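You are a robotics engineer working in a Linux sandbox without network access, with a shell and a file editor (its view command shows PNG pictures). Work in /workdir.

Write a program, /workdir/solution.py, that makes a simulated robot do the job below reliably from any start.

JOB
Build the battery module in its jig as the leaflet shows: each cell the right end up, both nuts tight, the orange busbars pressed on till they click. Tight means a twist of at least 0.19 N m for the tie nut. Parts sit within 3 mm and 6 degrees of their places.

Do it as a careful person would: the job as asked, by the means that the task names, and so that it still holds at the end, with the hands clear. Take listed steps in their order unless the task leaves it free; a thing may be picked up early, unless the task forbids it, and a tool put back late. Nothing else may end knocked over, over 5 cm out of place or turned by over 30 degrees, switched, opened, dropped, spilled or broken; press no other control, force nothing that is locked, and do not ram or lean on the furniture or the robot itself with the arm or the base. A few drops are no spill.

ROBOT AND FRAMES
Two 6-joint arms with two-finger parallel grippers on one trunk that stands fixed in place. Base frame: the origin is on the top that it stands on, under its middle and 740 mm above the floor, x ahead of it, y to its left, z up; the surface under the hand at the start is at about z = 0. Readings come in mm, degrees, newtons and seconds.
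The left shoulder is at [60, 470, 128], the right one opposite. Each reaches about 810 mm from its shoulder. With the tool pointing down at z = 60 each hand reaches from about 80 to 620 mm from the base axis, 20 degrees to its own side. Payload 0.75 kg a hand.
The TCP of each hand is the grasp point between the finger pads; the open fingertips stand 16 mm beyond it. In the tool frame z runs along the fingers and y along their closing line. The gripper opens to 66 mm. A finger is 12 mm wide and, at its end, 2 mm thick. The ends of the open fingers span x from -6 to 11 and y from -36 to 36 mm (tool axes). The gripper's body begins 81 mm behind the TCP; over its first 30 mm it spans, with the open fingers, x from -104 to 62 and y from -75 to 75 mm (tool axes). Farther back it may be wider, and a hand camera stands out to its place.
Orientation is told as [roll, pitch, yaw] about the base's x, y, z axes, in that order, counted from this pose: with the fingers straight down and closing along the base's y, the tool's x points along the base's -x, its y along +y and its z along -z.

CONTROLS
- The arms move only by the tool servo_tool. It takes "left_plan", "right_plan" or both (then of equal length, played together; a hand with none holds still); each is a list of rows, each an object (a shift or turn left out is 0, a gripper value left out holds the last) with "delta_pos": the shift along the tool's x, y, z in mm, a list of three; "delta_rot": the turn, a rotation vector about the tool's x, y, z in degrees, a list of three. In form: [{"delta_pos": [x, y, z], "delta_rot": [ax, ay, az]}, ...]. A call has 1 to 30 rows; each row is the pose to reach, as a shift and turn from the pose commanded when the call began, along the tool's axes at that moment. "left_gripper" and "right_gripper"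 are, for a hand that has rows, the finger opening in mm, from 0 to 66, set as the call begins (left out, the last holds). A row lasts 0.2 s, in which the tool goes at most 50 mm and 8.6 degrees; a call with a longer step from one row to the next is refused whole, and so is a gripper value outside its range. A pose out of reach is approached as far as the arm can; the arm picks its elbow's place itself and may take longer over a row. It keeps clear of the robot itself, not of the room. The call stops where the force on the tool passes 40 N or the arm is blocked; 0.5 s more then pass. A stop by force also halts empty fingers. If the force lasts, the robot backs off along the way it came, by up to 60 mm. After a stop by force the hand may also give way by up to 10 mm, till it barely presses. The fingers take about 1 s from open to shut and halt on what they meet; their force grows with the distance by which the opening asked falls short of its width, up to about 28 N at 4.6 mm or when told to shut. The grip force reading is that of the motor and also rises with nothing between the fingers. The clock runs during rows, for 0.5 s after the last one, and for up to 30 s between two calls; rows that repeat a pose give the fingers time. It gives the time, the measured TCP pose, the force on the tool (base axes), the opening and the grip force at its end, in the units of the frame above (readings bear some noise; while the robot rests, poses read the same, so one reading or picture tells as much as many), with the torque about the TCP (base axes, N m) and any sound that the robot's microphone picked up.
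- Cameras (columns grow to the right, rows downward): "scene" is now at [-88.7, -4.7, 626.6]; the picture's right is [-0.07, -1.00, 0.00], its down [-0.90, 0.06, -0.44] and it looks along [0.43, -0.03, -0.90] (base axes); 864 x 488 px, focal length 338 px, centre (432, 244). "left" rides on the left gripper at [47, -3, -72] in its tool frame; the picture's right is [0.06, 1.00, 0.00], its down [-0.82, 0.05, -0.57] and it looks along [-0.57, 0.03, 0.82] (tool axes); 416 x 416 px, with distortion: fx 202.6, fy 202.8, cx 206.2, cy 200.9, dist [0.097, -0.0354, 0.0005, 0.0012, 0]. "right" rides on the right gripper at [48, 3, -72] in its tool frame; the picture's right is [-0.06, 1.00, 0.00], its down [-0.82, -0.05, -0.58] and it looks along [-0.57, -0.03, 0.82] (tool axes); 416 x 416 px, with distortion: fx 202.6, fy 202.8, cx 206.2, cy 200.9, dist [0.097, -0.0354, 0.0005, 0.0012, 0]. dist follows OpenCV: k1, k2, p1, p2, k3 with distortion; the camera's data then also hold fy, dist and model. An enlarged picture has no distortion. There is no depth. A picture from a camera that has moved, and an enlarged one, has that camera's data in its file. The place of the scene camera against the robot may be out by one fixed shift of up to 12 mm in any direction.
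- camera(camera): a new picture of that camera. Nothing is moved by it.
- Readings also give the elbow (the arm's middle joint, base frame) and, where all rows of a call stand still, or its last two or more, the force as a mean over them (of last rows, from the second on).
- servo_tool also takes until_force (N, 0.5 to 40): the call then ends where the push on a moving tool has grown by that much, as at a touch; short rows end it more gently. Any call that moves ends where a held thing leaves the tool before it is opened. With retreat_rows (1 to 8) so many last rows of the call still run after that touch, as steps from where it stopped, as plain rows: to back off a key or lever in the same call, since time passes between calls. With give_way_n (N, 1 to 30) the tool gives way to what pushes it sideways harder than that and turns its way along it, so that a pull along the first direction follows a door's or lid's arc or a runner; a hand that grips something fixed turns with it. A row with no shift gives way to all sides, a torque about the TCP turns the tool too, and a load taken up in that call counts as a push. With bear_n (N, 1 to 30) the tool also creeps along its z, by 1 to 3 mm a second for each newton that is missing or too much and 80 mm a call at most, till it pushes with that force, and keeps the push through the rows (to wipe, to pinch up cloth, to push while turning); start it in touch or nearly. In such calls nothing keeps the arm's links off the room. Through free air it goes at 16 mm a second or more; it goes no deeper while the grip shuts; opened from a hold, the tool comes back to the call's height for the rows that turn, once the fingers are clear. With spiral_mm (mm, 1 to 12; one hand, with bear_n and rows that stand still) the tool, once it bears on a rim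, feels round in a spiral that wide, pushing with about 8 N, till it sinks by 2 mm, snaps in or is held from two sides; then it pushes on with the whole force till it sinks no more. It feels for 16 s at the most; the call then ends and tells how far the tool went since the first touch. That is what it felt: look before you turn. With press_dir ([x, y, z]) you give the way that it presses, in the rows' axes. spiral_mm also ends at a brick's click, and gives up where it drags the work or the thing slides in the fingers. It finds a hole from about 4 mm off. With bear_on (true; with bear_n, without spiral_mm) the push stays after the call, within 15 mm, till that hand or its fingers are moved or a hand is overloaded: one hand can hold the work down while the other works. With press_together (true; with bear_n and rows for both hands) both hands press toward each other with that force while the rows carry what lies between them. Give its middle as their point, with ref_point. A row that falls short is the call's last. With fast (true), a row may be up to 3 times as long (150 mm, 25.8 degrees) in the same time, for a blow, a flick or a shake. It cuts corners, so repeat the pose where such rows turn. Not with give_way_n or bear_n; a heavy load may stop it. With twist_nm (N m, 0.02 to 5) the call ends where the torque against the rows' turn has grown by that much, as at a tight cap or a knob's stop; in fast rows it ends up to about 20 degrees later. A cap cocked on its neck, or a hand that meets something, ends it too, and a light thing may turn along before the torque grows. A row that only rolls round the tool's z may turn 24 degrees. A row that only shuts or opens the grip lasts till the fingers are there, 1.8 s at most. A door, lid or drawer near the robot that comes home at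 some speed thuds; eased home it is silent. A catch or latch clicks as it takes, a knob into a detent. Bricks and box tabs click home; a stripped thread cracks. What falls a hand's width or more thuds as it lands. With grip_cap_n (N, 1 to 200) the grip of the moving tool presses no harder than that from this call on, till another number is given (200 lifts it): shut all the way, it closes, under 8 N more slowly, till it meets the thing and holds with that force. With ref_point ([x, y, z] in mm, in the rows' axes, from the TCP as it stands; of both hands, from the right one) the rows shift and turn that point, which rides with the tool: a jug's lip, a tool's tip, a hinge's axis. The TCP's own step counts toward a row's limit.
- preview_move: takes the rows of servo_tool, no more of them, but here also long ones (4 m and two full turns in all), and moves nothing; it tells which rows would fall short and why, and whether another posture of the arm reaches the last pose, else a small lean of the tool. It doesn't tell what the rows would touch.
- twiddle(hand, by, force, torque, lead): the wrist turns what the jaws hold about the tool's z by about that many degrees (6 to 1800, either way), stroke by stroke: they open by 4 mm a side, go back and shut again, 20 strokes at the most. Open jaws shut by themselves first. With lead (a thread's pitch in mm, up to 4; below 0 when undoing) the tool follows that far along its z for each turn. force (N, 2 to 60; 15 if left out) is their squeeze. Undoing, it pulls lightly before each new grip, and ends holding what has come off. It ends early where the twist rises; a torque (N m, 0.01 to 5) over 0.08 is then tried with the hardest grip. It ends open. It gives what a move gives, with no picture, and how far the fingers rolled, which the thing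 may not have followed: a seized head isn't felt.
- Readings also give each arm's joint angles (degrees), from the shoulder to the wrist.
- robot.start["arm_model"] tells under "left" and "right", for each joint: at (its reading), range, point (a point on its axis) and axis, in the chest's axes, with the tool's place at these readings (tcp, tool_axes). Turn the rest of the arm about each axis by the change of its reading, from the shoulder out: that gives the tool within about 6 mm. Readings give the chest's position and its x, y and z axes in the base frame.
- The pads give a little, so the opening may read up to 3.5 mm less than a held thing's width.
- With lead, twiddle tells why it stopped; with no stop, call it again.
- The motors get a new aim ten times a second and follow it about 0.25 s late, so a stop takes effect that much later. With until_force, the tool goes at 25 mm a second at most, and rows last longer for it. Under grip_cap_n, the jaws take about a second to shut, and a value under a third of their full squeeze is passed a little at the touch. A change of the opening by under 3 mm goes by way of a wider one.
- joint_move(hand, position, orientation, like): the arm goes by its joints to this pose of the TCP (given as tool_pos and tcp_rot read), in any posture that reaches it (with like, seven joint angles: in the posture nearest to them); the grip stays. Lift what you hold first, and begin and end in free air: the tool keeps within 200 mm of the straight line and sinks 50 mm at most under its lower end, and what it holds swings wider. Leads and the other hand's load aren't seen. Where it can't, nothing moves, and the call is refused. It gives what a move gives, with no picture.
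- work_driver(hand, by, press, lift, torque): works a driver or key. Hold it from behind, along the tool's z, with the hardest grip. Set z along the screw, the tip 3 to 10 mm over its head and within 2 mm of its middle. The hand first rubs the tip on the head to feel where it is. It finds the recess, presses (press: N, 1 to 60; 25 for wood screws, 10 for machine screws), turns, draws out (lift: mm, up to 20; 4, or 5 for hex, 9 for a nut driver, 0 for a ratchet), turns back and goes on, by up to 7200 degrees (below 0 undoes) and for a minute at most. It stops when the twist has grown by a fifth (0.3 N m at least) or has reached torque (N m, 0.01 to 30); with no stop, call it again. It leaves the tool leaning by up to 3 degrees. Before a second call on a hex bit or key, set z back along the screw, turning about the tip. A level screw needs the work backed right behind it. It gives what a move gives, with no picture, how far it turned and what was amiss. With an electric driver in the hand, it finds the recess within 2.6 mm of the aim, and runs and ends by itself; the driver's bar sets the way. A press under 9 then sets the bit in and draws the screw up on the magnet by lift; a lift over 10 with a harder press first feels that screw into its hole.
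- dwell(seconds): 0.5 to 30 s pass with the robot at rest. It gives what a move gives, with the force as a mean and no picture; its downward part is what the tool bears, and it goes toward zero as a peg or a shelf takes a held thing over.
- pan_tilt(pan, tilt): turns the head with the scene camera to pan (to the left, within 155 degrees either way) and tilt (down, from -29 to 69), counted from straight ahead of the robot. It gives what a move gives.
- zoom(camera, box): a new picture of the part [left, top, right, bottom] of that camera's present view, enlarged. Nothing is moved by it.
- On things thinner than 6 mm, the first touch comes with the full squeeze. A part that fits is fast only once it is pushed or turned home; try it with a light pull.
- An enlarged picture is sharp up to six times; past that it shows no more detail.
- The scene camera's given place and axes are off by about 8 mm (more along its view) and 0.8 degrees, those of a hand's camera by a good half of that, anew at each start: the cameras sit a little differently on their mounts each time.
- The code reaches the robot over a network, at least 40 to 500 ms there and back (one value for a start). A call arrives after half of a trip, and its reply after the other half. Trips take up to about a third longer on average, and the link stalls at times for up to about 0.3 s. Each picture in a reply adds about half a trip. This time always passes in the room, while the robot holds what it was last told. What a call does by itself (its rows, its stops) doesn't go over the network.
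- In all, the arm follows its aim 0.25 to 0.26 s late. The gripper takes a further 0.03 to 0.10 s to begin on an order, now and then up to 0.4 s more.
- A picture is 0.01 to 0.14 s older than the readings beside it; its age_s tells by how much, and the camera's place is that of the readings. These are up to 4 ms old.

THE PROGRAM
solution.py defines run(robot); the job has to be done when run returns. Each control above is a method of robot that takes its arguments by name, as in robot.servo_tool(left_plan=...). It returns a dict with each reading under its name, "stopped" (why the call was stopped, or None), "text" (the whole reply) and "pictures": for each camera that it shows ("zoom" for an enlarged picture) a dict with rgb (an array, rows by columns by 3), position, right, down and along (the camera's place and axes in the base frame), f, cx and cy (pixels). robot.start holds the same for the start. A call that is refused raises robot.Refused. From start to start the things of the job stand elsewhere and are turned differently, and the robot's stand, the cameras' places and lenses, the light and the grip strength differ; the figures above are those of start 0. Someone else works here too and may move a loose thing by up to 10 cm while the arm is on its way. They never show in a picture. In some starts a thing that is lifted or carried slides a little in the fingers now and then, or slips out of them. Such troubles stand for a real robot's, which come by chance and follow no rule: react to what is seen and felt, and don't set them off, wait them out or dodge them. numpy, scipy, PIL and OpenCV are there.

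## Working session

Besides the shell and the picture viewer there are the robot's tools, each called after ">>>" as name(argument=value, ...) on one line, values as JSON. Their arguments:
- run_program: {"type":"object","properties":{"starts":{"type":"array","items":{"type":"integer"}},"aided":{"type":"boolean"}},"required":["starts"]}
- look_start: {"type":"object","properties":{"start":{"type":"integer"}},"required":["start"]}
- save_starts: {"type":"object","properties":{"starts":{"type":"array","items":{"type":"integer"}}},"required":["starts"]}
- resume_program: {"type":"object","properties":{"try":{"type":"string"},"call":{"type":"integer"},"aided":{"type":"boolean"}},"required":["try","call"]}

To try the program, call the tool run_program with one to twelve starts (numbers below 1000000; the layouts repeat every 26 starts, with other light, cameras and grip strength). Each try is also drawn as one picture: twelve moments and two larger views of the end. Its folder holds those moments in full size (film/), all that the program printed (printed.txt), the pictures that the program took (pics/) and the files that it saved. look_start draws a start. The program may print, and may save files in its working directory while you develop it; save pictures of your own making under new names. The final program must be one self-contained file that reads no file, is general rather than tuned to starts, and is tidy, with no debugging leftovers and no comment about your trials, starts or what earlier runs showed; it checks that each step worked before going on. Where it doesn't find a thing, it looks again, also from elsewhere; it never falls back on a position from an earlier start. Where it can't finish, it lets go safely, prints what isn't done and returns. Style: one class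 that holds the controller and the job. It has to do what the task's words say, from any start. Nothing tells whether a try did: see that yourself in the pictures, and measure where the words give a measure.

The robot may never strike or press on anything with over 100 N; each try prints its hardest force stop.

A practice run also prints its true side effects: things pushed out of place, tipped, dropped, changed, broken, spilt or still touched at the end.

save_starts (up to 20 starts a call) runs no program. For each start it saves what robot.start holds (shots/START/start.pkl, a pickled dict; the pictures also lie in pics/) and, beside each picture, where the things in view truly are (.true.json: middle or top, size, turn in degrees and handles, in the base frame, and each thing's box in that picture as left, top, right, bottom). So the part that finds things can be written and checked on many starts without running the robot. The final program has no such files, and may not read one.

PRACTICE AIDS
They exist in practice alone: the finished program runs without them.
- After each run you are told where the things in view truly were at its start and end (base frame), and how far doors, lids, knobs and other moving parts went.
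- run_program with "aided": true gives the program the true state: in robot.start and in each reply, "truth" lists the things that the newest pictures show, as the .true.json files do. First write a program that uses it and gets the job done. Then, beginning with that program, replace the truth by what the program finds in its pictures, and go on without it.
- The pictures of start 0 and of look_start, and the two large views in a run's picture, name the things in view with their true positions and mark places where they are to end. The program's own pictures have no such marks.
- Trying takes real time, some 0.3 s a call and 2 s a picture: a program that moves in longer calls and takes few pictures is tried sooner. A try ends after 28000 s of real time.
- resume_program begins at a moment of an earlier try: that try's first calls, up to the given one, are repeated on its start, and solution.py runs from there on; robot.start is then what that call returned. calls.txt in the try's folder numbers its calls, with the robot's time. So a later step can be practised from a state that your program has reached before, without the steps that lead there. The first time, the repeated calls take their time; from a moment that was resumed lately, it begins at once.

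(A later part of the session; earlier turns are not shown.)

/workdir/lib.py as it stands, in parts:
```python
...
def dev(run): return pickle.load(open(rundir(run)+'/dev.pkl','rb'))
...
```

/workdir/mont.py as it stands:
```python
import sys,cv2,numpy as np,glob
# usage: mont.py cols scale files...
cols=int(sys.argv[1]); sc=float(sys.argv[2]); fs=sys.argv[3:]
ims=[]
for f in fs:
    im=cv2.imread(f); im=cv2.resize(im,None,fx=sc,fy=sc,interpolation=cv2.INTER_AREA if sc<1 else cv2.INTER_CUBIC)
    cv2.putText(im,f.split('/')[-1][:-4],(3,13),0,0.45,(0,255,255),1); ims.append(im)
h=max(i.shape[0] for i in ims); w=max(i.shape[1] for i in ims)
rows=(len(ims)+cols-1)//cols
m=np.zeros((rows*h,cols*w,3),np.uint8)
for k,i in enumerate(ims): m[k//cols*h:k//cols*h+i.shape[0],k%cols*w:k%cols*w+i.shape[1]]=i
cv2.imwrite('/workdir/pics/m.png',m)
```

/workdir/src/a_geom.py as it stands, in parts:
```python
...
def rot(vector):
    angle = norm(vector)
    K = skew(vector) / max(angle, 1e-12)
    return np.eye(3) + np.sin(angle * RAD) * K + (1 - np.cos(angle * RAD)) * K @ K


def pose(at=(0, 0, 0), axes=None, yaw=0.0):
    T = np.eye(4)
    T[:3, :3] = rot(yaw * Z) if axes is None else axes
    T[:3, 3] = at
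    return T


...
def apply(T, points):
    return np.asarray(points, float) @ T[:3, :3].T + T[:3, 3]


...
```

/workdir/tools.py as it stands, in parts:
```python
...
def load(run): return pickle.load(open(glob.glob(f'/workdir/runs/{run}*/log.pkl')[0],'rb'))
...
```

View /workdir/pics/m.png

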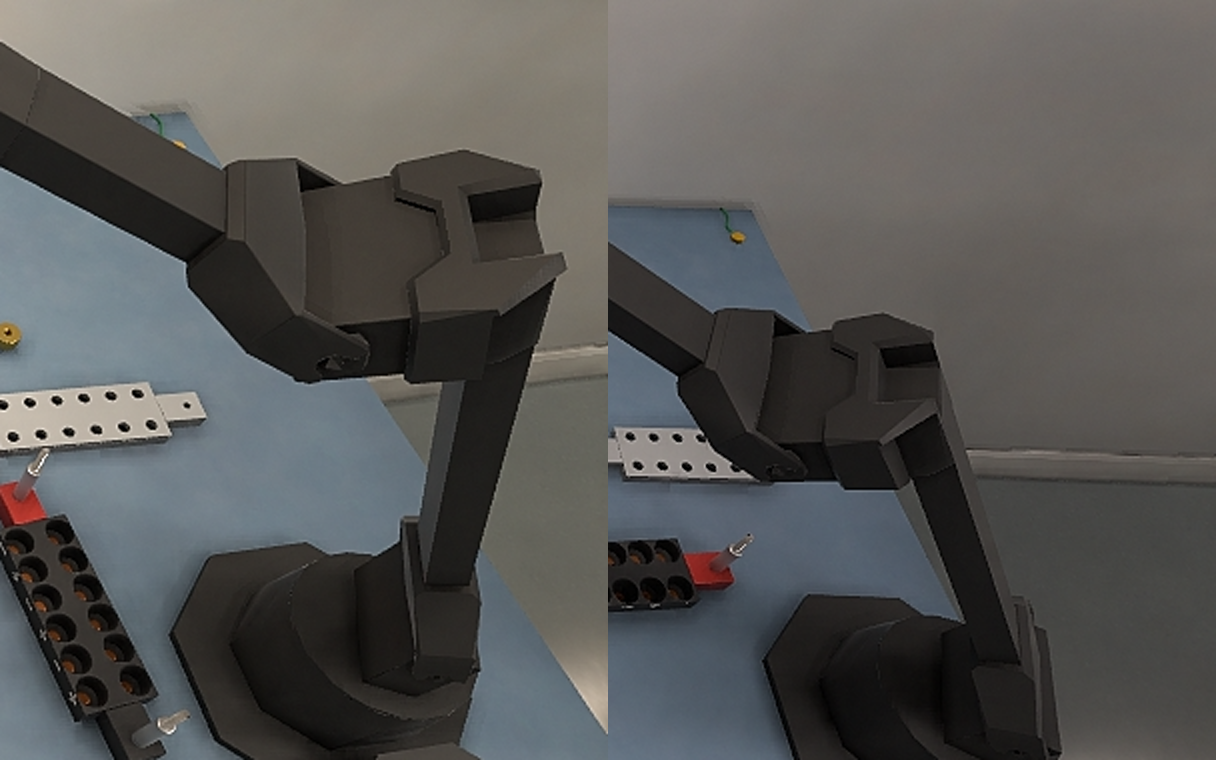

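```bash
cd /workdir && cat > t12.py <<'E'
from lib import *
def feats(ch,q):
    T=np.eye(4); ps=[]; ax=[]
    for p,a,d in zip(ch.points,ch.axes,q-ch.rest):
        ps.append(apply(T,p)); ax.append(T[:3,:3]@a); R=rot(a*d); T=T@pose(p-R@p,R)
    T=T@ch.tool; ps=np.array(ps); ax=np.array(ax)
    f=lambda P,n: np.cross(ax,P-ps)[:,2]*(np.arange(6)<n)/100
    return f(ps[2],2),f(apply(T,-200*Z),3),f(apply(T,-110*Z),6),f(T[:3,3],6)
rows=[]
for run in sys.argv[1:]:
  for d in sorted(glob.glob(f'runs/{run}*')):
    D=pickle.load(open(d+'/dev.pkl','rb'))
    for m in D['moves']:
        if m['free'] and abs(m['goal']-m['q']).max()<4: rows.append((d[5:]+m['arm'][0],m,feats(D['chains'][m['arm']],m['q'])))
for key in sorted({r[0] for r in rows}):
    R=[r for r in rows if r[0]==key]; print(key,len(R))
    for j in range(6):
        S=[r for r in R if abs(r[1]['way'][j])>.99 and abs(r[1]['q'][j]-r[1]['start'][j])>.1]
        if len(S)<8: continue
        y=np.array([r[1]['aim'][j]-r[1]['q'][j] for r in S]); w=np.array([r[1]['way'][j] for r in S]); F=np.array([[f[j] for f in r[2]] for r in S])
        tau=0.4*F[:,0]+0.3*F[:,1]+F[:,2]; ld=np.array([{'lower':1.,None:0}.get(r[1]['load'],.2) for r in S])*F[:,3]
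        A=np.c_[w*0+1,w,tau,w*abs(tau),ld] if j not in (0,5) else np.c_[w*0+1,w]
        c=np.linalg.solve(A.T@A+1e-3*np.eye(A.shape[1]),A.T@y); print('  j',j,len(S),c.round(3),'sd %.3f'%(y-A@c).std(),'tau',tau.min().round(1),tau.max().round(1))
E
python t12.py 011; grep " sees " runs/011_start0/log.txt | awk '$1>="[22]"' | grep -v "^\[1[56]\]" | sed -n 1,400p | awk '{k=$4; gsub(/[0-9]/,"",k); split($7,a,"="); n[k" "$5]++; s[k" "$5]+=a[2]} END{for(k in n) print k,n[k],s[k]/n[k]}' | sort; python mont.py 4 0.7 runs/011_start0/v/00{23,42,44,52,61,66,69,71,79,81,85,93}.jpg
```

```text
011_start0l 22
  j 1 11 [0.09 0.21 0.18 0.1  0.47] sd 0.099 tau -8.3 -3.3
  j 2 11 [-7.69  1.98 -1.97 -0.45  0.67] sd 0.191 tau -4.1 -3.7
  j 3 12 [ 0.01  0.24  3.69 -3.22 -1.96] sd 0.158 tau -0.1 0.0
  j 4 14 [-0.42 -0.31 -2.14  1.91  2.71] sd 0.159 tau -0.3 -0.2
  j 5 11 [0.16 0.19] sd 0.263 tau 0.0 0.0
011_start0r 20
  j 0 8 [-0.01  0.16] sd 0.066 tau 0.0 0.0
  j 2 8 [-0.97  0.98 -0.24 -0.16  0.06] sd 0.104 tau -3.7 -3.1
  j 3 10 [-0.04  0.18 -0.8  -0.33  0.81] sd 0.139 tau -0.1 0.1
  j 4 10 [-0.63  0.6  -3.36 -3.36 -0.22] sd 0.168 tau -0.1 -0.1
  j 5 13 [-0.    0.07] sd 0.232 tau -0.0 -0.0
busbar NO 5 0.958
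busbar ok 15 0.982667
fingers ok 2 1
jig ok 13 0.925385
lower ok 10 0.814
minus NO 2 0.34
minus ok 13 0.913846
nut ok 1 0.83
plus NO 1 0.29
plus ok 10 0.687
```

View /workdir/pics/m.png

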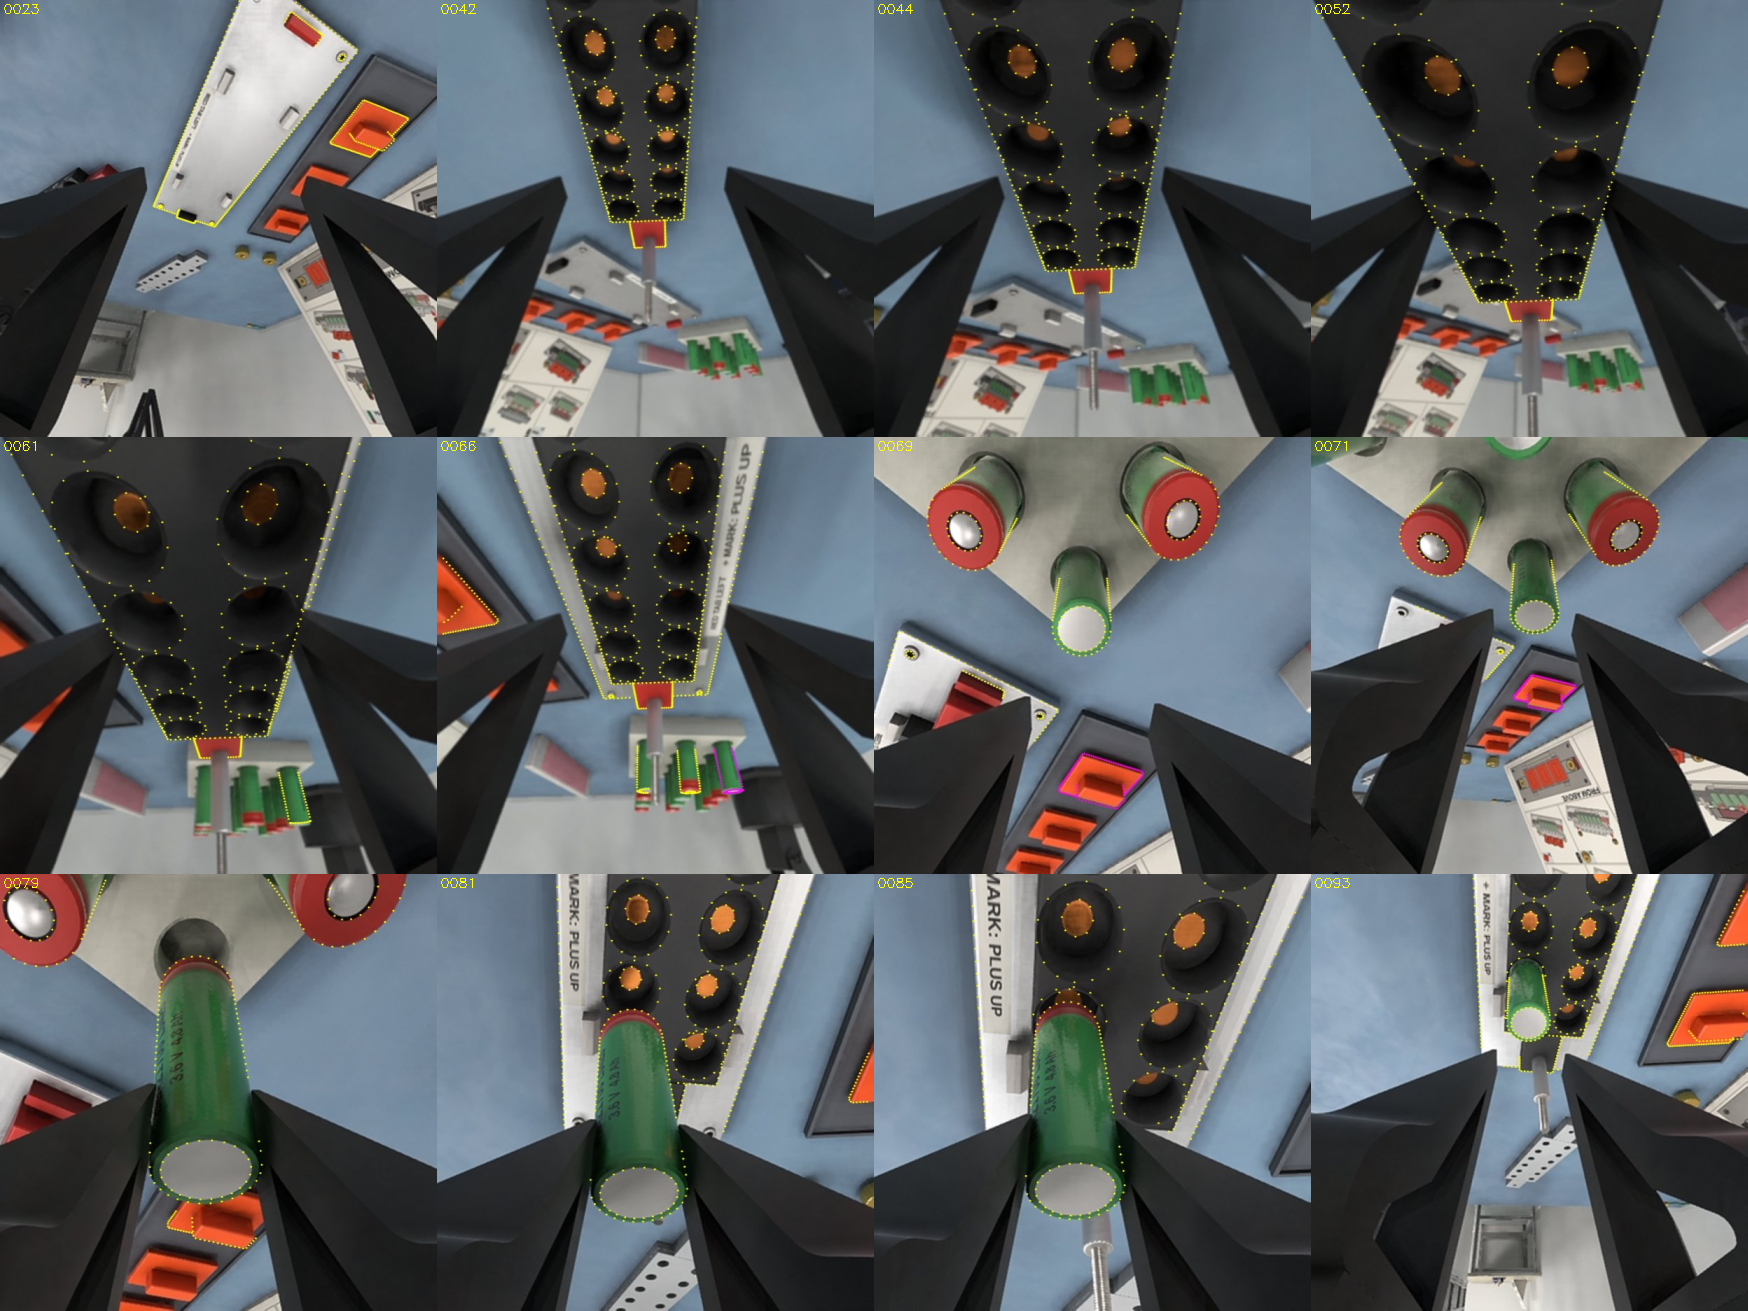

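```bash
cd /workdir && ls && cat build.sh && wc -l src/*.py && cat src/a_geom.py src/b_vision.py
```

```text
__pycache__
build.sh
dev.py
devtail.py
fd.py
fitdims.py
kin.py
lib.py
mont.py
old
pics
runs
shots
solution.py
src
start0
t1.py
t10.py
t11.py
t12.py
t2.pkl
t2.py
t3.py
t4.py
t5.py
t6.py
t7.py
t8.py
t9.py
tools.py
vlog.py
x1.py
x2.py
#!/bin/sh
# build.sh [tail files...] : concatenates the sources into solution.py
cd /workdir && cat src/a_geom.py src/b_vision.py src/b2_fit.py src/c_parts.py src/d_kin.py src/e_core.py src/f_job.py src/g_steps.py "$@" > solution.py && python -m py_compile solution.py
   87 src/a_geom.py
   56 src/b2_fit.py
  215 src/b_vision.py
  128 src/c_parts.py
  116 src/d_kin.py
  243 src/e_core.py
   56 src/f_job.py
  198 src/g_steps.py
 1099 total
"""Builds the battery module in its jig, in the leaflet's order.

Every part has a model of its edges.  One Kalman filter holds the poses of the parts and the errors
of the arms and cameras, and each picture corrects it by matching those edges.  The arms are steered
joint by joint, with a lead that takes up their friction.  Lengths are in mm, angles in degrees.
"""
from types import SimpleNamespace as Record

import cv2
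import numpy as np
from scipy.spatial import ConvexHull
from scipy.spatial.transform import Rotation

X, Y, Z = np.eye(3)
DOWN = np.diag([-1.0, 1.0, -1.0])  # the tool's axes at roll = pitch = yaw = 0
RAD = np.pi / 180


# ---------------------------------------------------------------- poses (4 x 4 matrices)

def norm(v):
    return float(np.linalg.norm(v))


def skew(v):
    return np.array([[0, -v[2], v[1]], [v[2], 0, -v[0]], [-v[1], v[0], 0.0]])


def rot(vector):
    angle = norm(vector)
    K = skew(vector) / max(angle, 1e-12)
    return np.eye(3) + np.sin(angle * RAD) * K + (1 - np.cos(angle * RAD)) * K @ K


def pose(at=(0, 0, 0), axes=None, yaw=0.0):
    T = np.eye(4)
    T[:3, :3] = rot(yaw * Z) if axes is None else axes
    T[:3, 3] = at
    return T


def inv(T):
    return pose(-T[:3, :3].T @ T[:3, 3], T[:3, :3].T)


def apply(T, points):
    return np.asarray(points, float) @ T[:3, :3].T + T[:3, 3]


def nudge(T, step):
    """T shifted by step[:3] and turned about its own origin by step[3:], in the outer axes."""
    return pose(T[:3, 3] + step[:3], rot(step[3:]) @ T[:3, :3])


def gap(A, B):
    """The step that nudges B onto A."""
    turn = Rotation.from_matrix(A[:3, :3] @ B[:3, :3].T).as_rotvec(degrees=True)
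    return np.r_[A[:3, 3] - B[:3, 3], turn]


def lever(arm):
    """Turns a step about one point into the same step about a point that lies `arm` further."""
    L = np.eye(6)
    L[:3, 3:] = -skew(arm) * RAD
    return L


def turned(R):
    """Turns a step into other axes."""
    return np.kron(np.eye(2), R)


def raised(T, height):
    return pose(T[:3, 3] + height * Z, T[:3, :3])


def heading(v):
    return float(np.degrees(np.arctan2(v[1], v[0])))


def wrap(angle):
    return (angle + 180.0) % 360.0 - 180.0


def lean(T):
    """The angle between the z axis of T and the upright."""
    return float(np.degrees(np.arccos(np.clip(T[2, 2], -1, 1))))


# ---------------------------------------------------------------- edge models
# A row of a model: point, direction, own side, the face's normal, the other face's normal (only for
# an edge that counts as an outline), tint, the least cosine at which the face can be seen, and whether
# the edge is sure to show.

LIGHT, DARK, RED, WARM, GREEN = range(5)  # what an edge's own side has more of


def edge_rows(points, along, inward, face, other, tint, least=0.12):
    n = len(points)
    vectors = [np.broadcast_to(v, (n, 3)) for v in (points, along, inward, face, other)]
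    return np.hstack(vectors + [np.tile([tint, least, 1.0], (n, 1))])


def faint(rows):
    return np.c_[rows[:, :17], np.zeros(len(rows))]


def line(a, b, inward, face, tint, other=(0, 0, 0), step=3.0):
    a, b = np.array(a, float), np.array(b, float)
    n = max(2, round(norm(b - a) / step))
    return edge_rows(a + np.outer((np.arange(n) + 0.5) / n, b - a), (b - a) / norm(b - a), inward, face, other, tint)


def ring(centre, r, tint, n=20, face=Z, rim=False, least=0.12, own=-1):
    """The edge of a disc; as a rim, it counts only where it is the outline of its cylinder."""
    a = np.arange(n) * 2 * np.pi / n
    out = np.c_[np.cos(a), np.sin(a), 0 * a]
    return edge_rows(np.array(centre) + r * out, np.cross(Z, out), own * out, face, out * rim, tint, least)


def top(x, y, z, tint, sides='xXyY', step=3.0):
    """The edges of a rectangle that faces up; x and X name its low and high side in x."""
    ends = {'x': ((x[0], y[0]), (x[0], y[1]), X), 'X': ((x[1], y[0]), (x[1], y[1]), -X),
            'y': ((x[0], y[0]), (x[1], y[0]), Y), 'Y': ((x[0], y[1]), (x[1], y[1]), -Y)}
    return np.vstack([line((*a, z), (*b, z), inward, Z, tint, step=step) for a, b, inward in map(ends.get, sides)])


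def outline(x, y, z, tint, skip='', step=3.0):
    """The outline of a box, without the edges of the faces named in skip."""
    span, axes, names, rows = (x, y, z), np.eye(3), ('xX', 'yY', 'zZ'), []
    for k, i, j in ((0, 1, 2), (1, 2, 0), (2, 0, 1)):
        for a, b in ((0, 0), (0, 1), (1, 0), (1, 1)):
            if names[i][a] not in skip and names[j][b] not in skip:
                ends = [axes[i] * span[i][a] + axes[j] * span[j][b] + axes[k] * end for end in span[k]]
                one, two = axes[i] * (2 * a - 1), axes[j] * (2 * b - 1)
                rows.append(line(*ends, -(one + two), one, tint, two, step))
    return np.vstack(rows)


def box(x, y, z):
    return np.array([(a, b, c) for a in x for b in y for c in z], float)


def cylinder(x, r, z):
    return np.array([(x + r * np.cos(a), r * np.sin(a), c) for a in np.arange(12) * np.pi / 6 for c in z])


def model(edges, solids, flanks=()):
    """Edges, convex solids (as corners), and flanks of upright cylinders as (x, radius, heights, tint)."""
    return Record(rows=np.vstack(edges), flanks=flanks, corners=np.vstack(solids),
                  planes=[np.unique(ConvexHull(s).equations.round(5), axis=0) for s in solids])


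def hidden(shape, eye, points, grow):
    """Which points lie behind the shape's solids (grown by so many mm), seen from the eye."""
    result = np.zeros(len(points), bool)
    for planes in shape.planes:
        rate = (points - eye) @ planes[:, :3].T
        t = (grow - planes[:, :3] @ eye - planes[:, 3]) / np.where(abs(rate) < 1e-9, 1e-9, rate)
        result |= np.where(rate < 0, t, 0.0).max(1) < np.where(rate >= 0, t, 1.0).min(1)
    return result


def depth_in(shape, points):
    """How deep each point lies in the shape's solids; below zero outside them."""
    return np.max([-(points @ planes[:, :3].T + planes[:, 3]).max(1) for planes in shape.planes], axis=0)


def facing(shape, eye):
    """Point, direction, own side, tint and sureness of the edge samples that the shape shows to the eye."""
    rows = shape.rows
    sight = eye - rows[:, :3]
    sight /= np.linalg.norm(sight, axis=1, keepdims=True)
    one, two = (sight * rows[:, 9:12]).sum(1), (sight * rows[:, 12:15]).sum(1)
    is_outline = (one * two < 0) & (np.minimum(abs(one), abs(two)) > 0.03)
    found = [rows[np.where(rows[:, 12:15].any(1), is_outline, one > rows[:, 16])]]
    for x, r, heights, tint in shape.flanks:
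        away = eye[:2] - (x, 0)
        for side in (-1, 1) if norm(away) > 1.8 * r else ():
            out = rot((heading(away) + side * np.arccos(r / norm(away)) / RAD) * Z)[:, 0]
            found.append(faint(edge_rows(x * X + r * out + np.outer(heights, Z), Z, -out, out, 0.0, tint)))
    rows = np.vstack(found)
    rows = rows[(rows[:, 16] > 0.5) | ~hidden(shape, eye, rows[:, :3], -0.6)]
    return rows[:, :3], rows[:, 3:6], rows[:, 6:9], rows[:, 15].astype(int), rows[:, 17] > 0


# ---------------------------------------------------------------- pictures

def tints(rgb):
    """How light, dark, red, warm and green the colours are."""
    r, g, b = rgb[..., 0], rgb[..., 1], rgb[..., 2]
    total = r + g + b + 30.0
    light = np.log(total)
    return np.stack([light, -light, 2.5 * (r - g) / total, 2.5 * (r - b) / total, 2.0 * (2 * g - r - b) / total], -1)


def camera_pose(picture):
    axes = np.array([picture[k] for k in ('right', 'down', 'along')], float).T
    return pose(picture['position'], Rotation.from_matrix(axes).as_matrix())


def make_view(picture):
    """A picture without distortion, made ready for matching."""
    rgb = cv2.GaussianBlur(picture['rgb'].astype(np.float32), (0, 0), 0.6)
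    return Record(rgb=rgb, tints=tints(rgb), size=np.array(rgb.shape[1::-1]), f=picture['f'],
                  centre=np.array([picture['cx'], picture['cy']]) - 0.5, told=camera_pose(picture))


def project(view, points):
    """Pixels of points that are given in the camera's axes."""
    return points[..., :2] / np.maximum(points[..., 2:], 1.0) * view.f + view.centre


def in_picture(view, points, margin=3):
    pixels = project(view, points)
    return (points[..., 2] > 10) & (pixels > margin).all(-1) & (pixels < view.size - 1 - margin).all(-1)


def frame_around(view, points, most):
    """A box of the view's own shape around points in the camera's axes, enlarging by `most` at the most."""
    pixels = np.clip(project(view, points), 0, view.size)
    low, high = pixels.min(0), pixels.max(0)
    size = view.size * np.clip(((high - low) / view.size).max(), 1 / most, 1.0)
    corner = np.clip((low + high - size) / 2, 0, view.size - size)
    return [int(v) for v in np.r_[corner, corner + size]]


def edge_normals(view, points, along, inward):
    """Unit normals of edges in the picture, pointing to their own side."""
    pixels = project(view, points)
    step = project(view, points + 0.1 * along) - pixels
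    normals = step[:, ::-1] * (1, -1) / (np.linalg.norm(step, axis=1, keepdims=True) + 1e-12)
    return normals * np.sign(((project(view, points + 0.1 * inward) - pixels) * normals).sum(1))[:, None]


def contrast(view, pixels, normals, tint, width):
    """For each set of pixels, how clearly the picture has the expected edges there."""
    def tint_at(spots):
        u = np.clip(np.rint(spots).astype(int), 0, view.size - 1)
        return view.tints[u[..., 1], u[..., 0], tint]
    return np.clip(tint_at(pixels + width * normals) - tint_at(pixels - width * normals), -0.1, 0.3).mean(-1)


def find_edges(view, pixels, normals, tint, reach):
    """Offsets of the three clearest fitting edges along each normal (nan where there is none)."""
    def colours(spots):
        u = spots.astype(np.float32)
        return cv2.remap(view.rgb, u[..., 0], u[..., 1], cv2.INTER_LINEAR, borderMode=cv2.BORDER_REPLICATE)
    steps = np.arange(-reach - 3.0, reach + 3.1, 0.5)
    spots = pixels[:, None] + normals[:, None] * steps[None, :, None]
    side = normals[:, None, ::-1] * (0.8, -0.8)
    rgb = (colours(spots) + colours(spots + side) + colours(spots - side)) / 3
    own = np.take_along_axis(tints(rgb), tint[:, None, None], 2)[..., 0]
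    rise = own[:, 6:] - own[:, :-6]
    peak = np.zeros_like(rise, bool)
    peak[:, 1:-1] = (rise[:, 1:-1] >= rise[:, :-2]) & (rise[:, 1:-1] > rise[:, 2:])
    score = np.where(peak & (rise > 0.08), rise, 0.0)
    best = np.argsort(-score, axis=1)[:, :3]
    strength = np.take_along_axis(score, best, 1)
    # The exact place is where the colour itself changes fastest.
    rows = np.arange(len(pixels))[:, None]
    swing = rgb[rows, best + 6] - rgb[rows, best]
    near = np.clip(best[..., None] + np.arange(-1, 8), 1, len(steps) - 2)
    slope = ((rgb[rows[..., None], near + 1] - rgb[rows[..., None], near - 1]) * swing[:, :, None]).sum(3)
    weight = np.maximum(slope - 0.5 * slope.max(2, keepdims=True), 0.0) + 1e-9
    return np.where(strength > 0.3 * strength[:, :1], (weight * steps[near]).sum(2) / weight.sum(2), np.nan)


def search_table(view, camera, shape, level, area, yaws, grid=2.0):
    """Places where a shape may stand at a level within an area, best first, as (score, pose)."""
    rows = shape.rows[(abs(shape.rows[:, 5]) < 0.1) & (shape.rows[:, 11] + shape.rows[:, 14] > 0.5) & (shape.rows[:, 17] > 0)]
    rows = rows[np.linspace(0, len(rows) - 1, min(len(rows), 110)).astype(int)]
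    pad = int(np.linalg.norm(rows[:, :2], axis=1).max() / grid) + 2
    xs, ys = (np.arange(low - pad * grid, high + pad * grid, grid) for low, high in area)
    nx, ny = len(xs) - 2 * pad, len(ys) - 2 * pad
    layers, slopes = {}, {}

    def slope(height, tint, sector):
        if (height, tint) not in layers:
            points = apply(inv(camera), np.stack(np.meshgrid(xs, ys, [level + height], indexing='ij'), -1)[:, :, 0])
            u = project(view, points).astype(np.float32)
            smooth = cv2.GaussianBlur(view.tints[..., tint], (0, 0), max(0.3, 0.4 * grid * view.f / camera[2, 3]))
            flat = cv2.remap(smooth, u[..., 0], u[..., 1], cv2.INTER_LINEAR, borderMode=cv2.BORDER_REPLICATE)
            layers[height, tint] = np.float32(np.gradient(flat)) * 2 * in_picture(view, points)
        if (height, tint, sector) not in slopes:
            gx, gy = layers[height, tint]
            c, s = np.float32(np.cos(sector * np.pi / 8)), np.float32(np.sin(sector * np.pi / 8))
            slopes[height, tint, sector] = np.clip(c * gx + s * gy - 0.5 * abs(s * gx - c * gy), -0.05, 0.25)
        return slopes[height, tint, sector]

    best, best_yaw = np.full((nx, ny), -1.0, np.float32), np.zeros((nx, ny))
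    for yaw in yaws:
        R, score = rot(yaw * Z), np.zeros((nx, ny), np.float32)
        for row in rows:
            i, j = np.rint((R @ row[:3])[:2] / grid).astype(int) + pad
            score += slope(round(row[2]), int(row[15]), round(heading(R @ row[6:9]) / 22.5) % 16)[i:i + nx, j:j + ny]
        best_yaw[score > best] = yaw
        best = np.maximum(best, score)
    peaks = np.argwhere(best == cv2.dilate(best, np.ones((9, 9), np.uint8)))
    peaks = peaks[np.argsort(-best[tuple(peaks.T)])[:24]]
    return [(best[i, j] / len(rows) / 0.25, pose((xs[i + pad], ys[j + pad], level), yaw=best_yaw[i, j]))
            for i, j in peaks]
```

```bash
cd /workdir && cat src/b2_fit.py src/c_parts.py src/d_kin.py
```

```text
def pixel_rates(view, points, origin):
    """How the pixels of a body's points move with a step of the body about its origin."""
    x, y, z = points.T
    by_point = view.f / z[:, None, None] * np.stack([np.c_[z / z, 0 * z, -x / z], np.c_[0 * z, z / z, -y / z]], 1)
    return np.concatenate([by_point, np.cross((points - origin)[:, None], by_point) * RAD], 2)


def rough_step(view, samples, start, cov):
    """The likely step from start that lays the edges best onto the picture, by a narrowing random search."""
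    points, along, inward, tint, _ = (part[::len(part) // 120 + 1] for part in samples)
    points, R = apply(start, points), start[:3, :3]
    normals, pixels = edge_normals(view, points, along @ R.T, inward @ R.T), project(view, points)
    root = np.linalg.cholesky(cov)
    rates = pixel_rates(view, points, start[:3, 3]) @ root
    across = np.einsum('ni,nij->nj', normals, rates)
    power, axes = np.linalg.eigh(across.T @ across / len(points))
    spread, rates = np.sqrt(np.maximum(power, 1e-9)), rates @ axes
    if spread.max() < 1.0:
        return np.zeros(6)
    random = np.random.default_rng(0)
    draws = 1.4 * random.normal(size=(4000 if spread.max() > 5 else 800, 6)) * np.minimum(spread / 3, 1)
    draws[0] = 0
    for width in (4.0, 3.0, 2.5, 2.0, 1.5)[0 if spread.max() > 5 else 2:]:
        moved = pixels + (draws @ rates.reshape(-1, 6).T).reshape(len(draws), -1, 2)
        best = draws[np.argsort(0.001 * (draws ** 2).sum(1) - contrast(view, moved, normals, tint, width))[:30]]
        jitter = random.normal(size=(900, 6)) * np.minimum(0.5 * width / spread, 0.5)
        draws = np.vstack([best, np.repeat(best, 30, axis=0) + jitter])
    return root @ axes @ best[0]


def fit_pose(view, samples, start, cov):
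    """Fits a body's pose in the camera's axes, given its expected pose and that pose's covariance.

    Gives the step from start, what the picture alone says about that step (information and pull), and
    the share of the sure edge samples that found their edge.
    """
    points, along, inward, tint, sure = samples
    step, stiffness = rough_step(view, samples, start, cov), np.linalg.inv(cov)
    tolerance = max(1.0, 0.35 * view.f / np.median(apply(start, points)[:, 2]))
    for reach in tolerance * np.array([4.0, 3.0, 2.0, 2.0]):
        T = nudge(start, step)
        seen, R, first = apply(T, points), T[:3, :3], step
        normals = edge_normals(view, seen, along @ R.T, inward @ R.T)
        rates = np.einsum('ni,nij->nj', normals, pixel_rates(view, seen, T[:3, 3]))
        offsets = np.nan_to_num(find_edges(view, project(view, seen), normals, tint, reach), nan=99.0)
        for _ in range(4):
            misses = offsets - (rates @ (step - first))[:, None]
            miss = misses[np.arange(len(misses)), abs(misses).argmin(1)]
            weight = np.maximum(1 - (miss / reach) ** 2, 0) ** 2 * min(1.0, 80 / len(miss)) / (0.5 * tolerance) ** 2
            information = rates.T @ (rates * weight[:, None])
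            pull = rates.T @ (weight * miss) + information @ step
            step = np.linalg.solve(information + stiffness, pull)
    return Record(step=step, information=information, pull=pull, share=np.mean(abs(miss[sure]) < tolerance),
                  surprise=np.sqrt(step @ stiffness @ step))


# ---------------------------------------------------------------- the parts
# A part's origin is under its middle; x runs from the jig's red end to its black end.

JIG_TOP, HOLDER_TOP, SOCKET_FLOOR, SHOULDER, STUD_TOP = 8.0, 22.0, 4.0, 65.0, 93.0
COLUMNS, ROWS, STUDS = (np.arange(6) - 2.5) * 26.0, (-18.0, 18.0), (-106.0, 106.0)
CELL_LENGTH, PLATE_HEIGHT, UPPER_HEIGHT, NUT_HEIGHT, BUSBAR_HEIGHT = 70.0, 42.0, 14.0, 13.0, 24.0
SOCKETS = [(x, y) for x in COLUMNS for y in ROWS]


def jig_model():
    red, black = ((-129.7, -122), (-14, 14), (8, 18.5)), ((122, 129.7), (-14, 14), (8, 18.5))
    edges = [top((-135.2, 135.2), (-51.2, 51.2), JIG_TOP, LIGHT, step=4),
             outline(*red, RED, 'X', 2), outline(*black, DARK, 'x', 2)]
    edges += [ring((x, y, 11.2), 2.1, DARK, 8, least=0.49) for x in (-126, 126) for y in (-42, 42)]
    guides = [box((x - 9, x + 9), y, (8, 18)) for x in (-66, 66) for y in ((-40, -31), (31, 40))]
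    return model(edges, [box((-136, 136), (-52, 52), (0, JIG_TOP)), box(*red), box(*black)] + guides)


def lower_model():
    body = (-80, 80), (-30.5, 30.5), (0, HOLDER_TOP)
    red, black = ((-120, -80), (-15, 15), (0, 21)), ((80, 120), (-15, 15), (0, 21))
    edges = [outline(*body, DARK), outline(*red, RED, 'X', 2), outline(*black, DARK, 'x')]
    for x, y in SOCKETS:
        edges += [ring((x, y, HOLDER_TOP), 12.3, DARK, 14), ring((x, y, 4.1), 4.9, WARM, 8, least=0.88)]
    posts = [cylinder(x, r, z) for x in STUDS for r, z in ((6, (21, SHOULDER)), (3, (SHOULDER, STUD_TOP)))]
    return model(edges, [box(*body), box(*red), box(*black)] + posts)


def upper_model():
    body, tabs = ((-80, 80), (-30.5, 30.5)), ((-120, 120), (-15, 15))
    edges = [top(*body, UPPER_HEIGHT, LIGHT, 'yY'), top((-120, -82), tabs[1], UPPER_HEIGHT, LIGHT, 'xyY'),
             top((82, 120), tabs[1], UPPER_HEIGHT, LIGHT, 'XyY')]
    edges += [top(body[0], y, UPPER_HEIGHT, LIGHT, 'xX') for y in ((-30, -16), (16, 30))]
    edges += [ring((x, y, UPPER_HEIGHT), 5.4, DARK, 12) for x, y in SOCKETS]
    edges += [ring((x, 0, UPPER_HEIGHT), 3.4, DARK, 10) for x in STUDS]
    return model(edges, [box(*body, (0, UPPER_HEIGHT)), box(*tabs, (0, UPPER_HEIGHT))])


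def cell_model(plus_up):
    """A cell as it stands; its plus end has a red cap."""
    flank = np.arange(1.5, 69, 2.5)
    cap = flank > 60 if plus_up else flank < 10
    if plus_up:
        edges = [ring((0, 0, 68.8), 10.3, RED, 28, rim=True), ring((0, 0, 69.4), 4.8, RED, 16, own=1),
                 faint(ring((0, 0, 0.5), 10.3, GREEN, 28, -Z, True))]
    else:
        edges = [ring((0, 0, 69.5), 10.3, GREEN, 28, rim=True), ring((0, 0, 70), 8.3, GREEN, 24, own=1),
                 faint(ring((0, 0, 1.2), 10.3, RED, 28, -Z, True))]
    flanks = [(0, 10.5, flank[cap], RED), (0, 10.5, flank[~cap], GREEN)]
    return model(edges, [cylinder(0, 10.5, (0.5, 69.5))], flanks)


def plate_model():
    edges = [top((-98.3, 98.3), (-5.2, 5.2), PLATE_HEIGHT, LIGHT, 'yY'),
             top((-98.3, 98.3), (-5.2, 5.2), PLATE_HEIGHT, LIGHT, 'xX', 1.5)]
    for side in (-1, 1):
        edges += [line((-75, 6 * side, 2), (75, 6 * side, 2), Z, side * Y, RED)]
        edges += [line((x, 6 * side, 4), (x, 6 * side, 38), -np.sign(x) * X, side * Y, RED) for x in (-78.3, 78.3)]
    return model(edges, [box((-98.5, 98.5), (-5.6, 5.6), (0, PLATE_HEIGHT))])


def nut_model():
    edges = [ring((0, 0, NUT_HEIGHT), 12.7, WARM, 36, rim=True), ring((0, 0, 0), 12.7, WARM, 36, -Z, True),
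             ring((0, 0, NUT_HEIGHT), 4.4, DARK, 12)]
    return model(edges, [cylinder(0, 12.7, (0, NUT_HEIGHT))], [(0, 12.8, np.arange(1.5, 12, 2), WARM)])


def busbar_model():
    sheet, handle = ((-24, 24), (-27, 27), (4, 8)), ((-7, 7), (-18, 18), (8, BUSBAR_HEIGHT))
    return model([outline(*sheet, RED, step=2), faint(outline(*handle, RED, 'z'))], [box(*sheet), box(*handle)])


def finger_model(opening):
    """The two wedge-shaped fingers, in the tool's frame."""
    edges, solids = [], []
    for side in (-1, 1):
        def at(x, y, back):
            return x, side * (opening / 2 + y), 16.0 - back
        edges += [line(at(7.9, 1.8, 0), at(14.9, 16.1, 34), -Z - X, -Z, DARK, step=1.5),
                  line(at(-2.0, 0, 0), at(-14.3, 3.4, 34), side * Y, -Z, DARK, step=1.5),
                  line(at(-1.0, 0, 0), at(6.9, 0, 0), side * Y, -Z, DARK, step=1.0)]
        wedge = [at(x, y, 0) for x in (-2, 7.9) for y in (0, 1.8)]
        wedge += [at(x, y, 52) for x in (-20.8, 18.7) for y in (5.2, 23.6)]
        solids += [np.array(wedge), np.array([at(x, y, b) for x in (-27, 33) for y in (6, 27) for b in (54, 97)])]
    return model(edges, solids)


def leaflet_model():
    """The leaflet's stand, with its origin in the middle of its foot; it leans back along x."""
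    edges = [line((0, -210, 0), (0, 210, 0), X, Z, LIGHT, step=8)]
    edges += [line((3, y, 4), (40, y, 61), -np.sign(y) * Y, Z, LIGHT) for y in (-214, 214)]
    return model(edges, [np.array([(x, y, z) for x, z in ((0, 0), (165, 253), (330, 0)) for y in (-214, 214)])])


def stand_model():
    """The robot's pole and the feet of its arms."""
    feet = [cylinder(60, r, z) + y * Y for y in (-470, 470) for r, z in ((120, (0, 25)), (75, (0, 190)))]
    return model([ring((0, 0, 0), 45, DARK)], [cylinder(0, 50, (0, 20)), cylinder(0, 35, (0, 600))] + feet)


MODELS = dict(leaflet=leaflet_model(), stand=stand_model(), jig=jig_model(), lower=lower_model(), upper=upper_model(), plus=cell_model(True),
              minus=cell_model(False), plate=plate_model(), nut=nut_model(), busbar=busbar_model())


def sought(level, yaws, grid, slack, rock, floor=-99.0):
    """A kind of part rests at a level, give or take `slack` mm and `rock` degrees; below `floor` it is hidden."""
    spin = 20.0 if len(yaws) > 1 else 0.0
    return dict(level=level, yaws=yaws, grid=grid, floor=floor, resting=[30.0, 30.0, slack, rock, rock, spin])


def held(width, opening, pad, top, tilts, spins):
    """The fingers close along the part's y at the height `pad`; the first of the tilts is the best."""
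    return dict(width=width, opening=opening, pad=pad, top=top, tilts=tilts, spins=spins)


ANY_SPIN = range(0, 360, 20)
CELL = Record(**sought(4, [0], 1.0, 0.4, 1.0, 28.0), **held(21, 33, 59, CELL_LENGTH, (8, 0, 14, 20, 26, 32), ANY_SPIN))
KINDS = dict(
    jig=Record(**sought(0, range(-130, -49, 2), 2.0, 0.2, 0.05)),
    leaflet=Record(**sought(0, range(-30, 31, 2), 4.0, 6.0, 1.0)),
    lower=Record(**sought(0, range(0, 360, 3), 2.0, 0.2, 0.1), **held(61, 66, 11, HOLDER_TOP, (12, 6, 17), (0,))),
    upper=Record(**sought(0, range(0, 180, 3), 2.0, 0.2, 0.1), **held(61, 66, 9, UPPER_HEIGHT, (8, 14, 20, 26), (0, 180))),
    plate=Record(**sought(0, range(0, 180, 3), 2.0, 0.2, 0.2), **held(12, 30, 37, PLATE_HEIGHT, (8, 14, 20, 26), (0, 180))),
    busbar=Record(**sought(5, range(0, 180, 6), 2.0, 1.5, 3.0), **held(36, 47, 16, BUSBAR_HEIGHT, (0, 6, 12, 18, 24), (0, 180))),
    nut=Record(**sought(0, [0], 1.0, 0.2, 0.2), **held(26, 38, 8, NUT_HEIGHT, (0,), ANY_SPIN)),
    plus=CELL, minus=CELL)


# ---------------------------------------------------------------- the arms

JOINTS = [0, 1, 3, 4, 5, 6]  # the entries of a joint reading that move
FRICTION = np.array([0.16, 0.9, 0.35, 0.17, 0.2, 0.22])  # how far each joint trails its aim, to begin with
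LEAST_BEND = 22.0  # of the elbow
WOBBLE = np.array([0.7, 0.7, 0.7, 0.25, 0.25, 0.25])  # the part of the tool's error that changes with the posture
WOBBLE_RANGE = 250.0  # over so long a move it changes
CLEAR_HEIGHT = 125.0  # above everything that stands on the table
LEAST_SHARE = 0.5  # of a body's edges that a picture has to show


def make_chain(description, chest):
    def column(key):
        return np.array(description[key], float)[JOINTS]
    low, high = column('range').T + [[3.0], [-3.0]]
    low[2] = LEAST_BEND
    axes = Rotation.from_matrix(np.array(description['tool_axes']).T).as_matrix()
    return Record(rest=column('at'), low=low, high=high, points=column('point') + chest,
                  axes=column('axis') / np.linalg.norm(column('axis'), axis=1, keepdims=True),
                  tool=pose(np.add(description['tcp'], chest), axes))


def forward(chain, q):
    """The tool's pose at these joint angles, and its step for a degree of each joint."""
    T, points, axes = np.eye(4), [], []
    for point, axis, angle in zip(chain.points, chain.axes, q - chain.rest):
        points.append(apply(T, point))
        axes.append(T[:3, :3] @ axis)
        R = rot(axis * angle)
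        T = T @ pose(point - R @ point, R)
    T = T @ chain.tool
    return T, np.c_[np.cross(axes, T[:3, 3] - points) * RAD, axes].T


def inverse(chain, goal, q):
    """Joint angles near q that bring the tool as near to the goal as the joints' ranges let it come."""
    for _ in range(25):
        T, rates = forward(chain, q)
        miss, free = gap(goal, T), np.ones(6, bool)
        for _ in range(2):
            step = np.linalg.solve((rates * free).T @ (rates * free) + 1e-3 * np.eye(6), (rates * free).T @ miss)
            free &= ~((q <= chain.low) & (step < 0) | (q >= chain.high) & (step > 0))
        q = np.clip(q + step / max(1.0, abs(step).max() / 15), chain.low, chain.high)
        if abs(step).max() < 2e-3:
            break
    return q


def posture(chain, goal):
    """Joint angles for a goal, with the elbow up and the wrist not flipped."""
    q = np.array([0.0, 15.0, 80.0, 0.0, 85.0, 0.0])
    now, wanted = (heading(apply(T, -200 * Z) - chain.points[0]) for T in (forward(chain, q)[0], goal))
    q[0] = wrap(wanted - now) * chain.axes[0, 2]
    T, rates = forward(chain, q)
    q[5] = wrap(heading(goal[:3, 1]) - heading(T[:3, 1])) * rates[5, 5]
    return inverse(chain, goal, np.clip(q, chain.low, chain.high))


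def straight(chain, q, goal, pace):
    """Joint angles along a straight move, `pace` mm apart at most."""
    start = forward(chain, q)[0]
    step, path = gap(goal, start), [q]
    count = int(max(norm(step[:3]) / pace, norm(step[3:]) / 4)) + 1
    for share in np.arange(1, count + 1) / count:
        path.append(inverse(chain, nudge(start, share * step), path[-1]))
    return path[1:]


def swing(chain, start, end, underside):
    """Joint angles along a free move on which the points `underside` sink no lower than at its ends."""
    def lowest(T):
        return apply(T, underside)[:, 2].min()
    A, B = forward(chain, start)[0], forward(chain, end)[0]
    count = int(max(norm(A[:3, 3] - B[:3, 3]) / 30, abs(end - start).max() / 6)) + 1
    path = []
    for share in np.arange(1, count + 1) / count:
        q = start + share * (end - start)
        T = forward(chain, q)[0]
        path.append(inverse(chain, raised(T, (1 - share) * lowest(A) + share * lowest(B) - lowest(T)), q))
    return path


def within_steps(chain, aims):
    """The tool's poses for a list of joint aims, with more put in where a row would be too long."""
    poses = [forward(chain, aims[0])[0]]
    for before, after in zip(aims, aims[1:]):
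        step = gap(forward(chain, after)[0], poses[-1])
        count = int(max(norm(step[:3]) / 46, norm(step[3:]) / 8)) + 1
        poses += [forward(chain, before + (after - before) * k / count)[0] for k in range(1, count + 1)]
    return poses[1:]


def read_pose(reply, name):
    axes = Rotation.from_euler('xyz', reply[name + '_tcp_rot'], degrees=True).as_matrix() @ DOWN
    return pose(reply[name + '_tool_pos'], axes)


def row(shift=(0, 0, 0), turn=(0, 0, 0)):
    return {'delta_pos': [float(v) for v in shift], 'delta_rot': [float(v) for v in turn]}


def hand_pose(at, yaw, tilt=0.0):
    """The tool at a point with its camera toward yaw; a tilt leans the wrist toward that side."""
    return pose(at, rot((yaw + 180) * Z) @ DOWN @ rot(-tilt * Y))


def grip_pose(kind, side, tilt):
    """The tool in the frame of a part that it holds.  A nut has to be on the tool's own axis."""
    return hand_pose(KINDS[kind].pad * Z, side, tilt) @ pose((0.0 if kind == 'nut' else -2.5, 0, -10.0))


HAND = np.array([(x, y, -81.0) for x in (-104, -80, -55, -30, 0, 30, 62) for y in (-75, -50, -25, 0, 25, 50, 75)]
                + [(x, y, -60.0) for x in (35, 62) for y in (-15, 15)]
                + [(x, y, z) for x in (-45, 45) for y in (-45, 45) for z in (-130.0, -180.0, -230.0)])
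```

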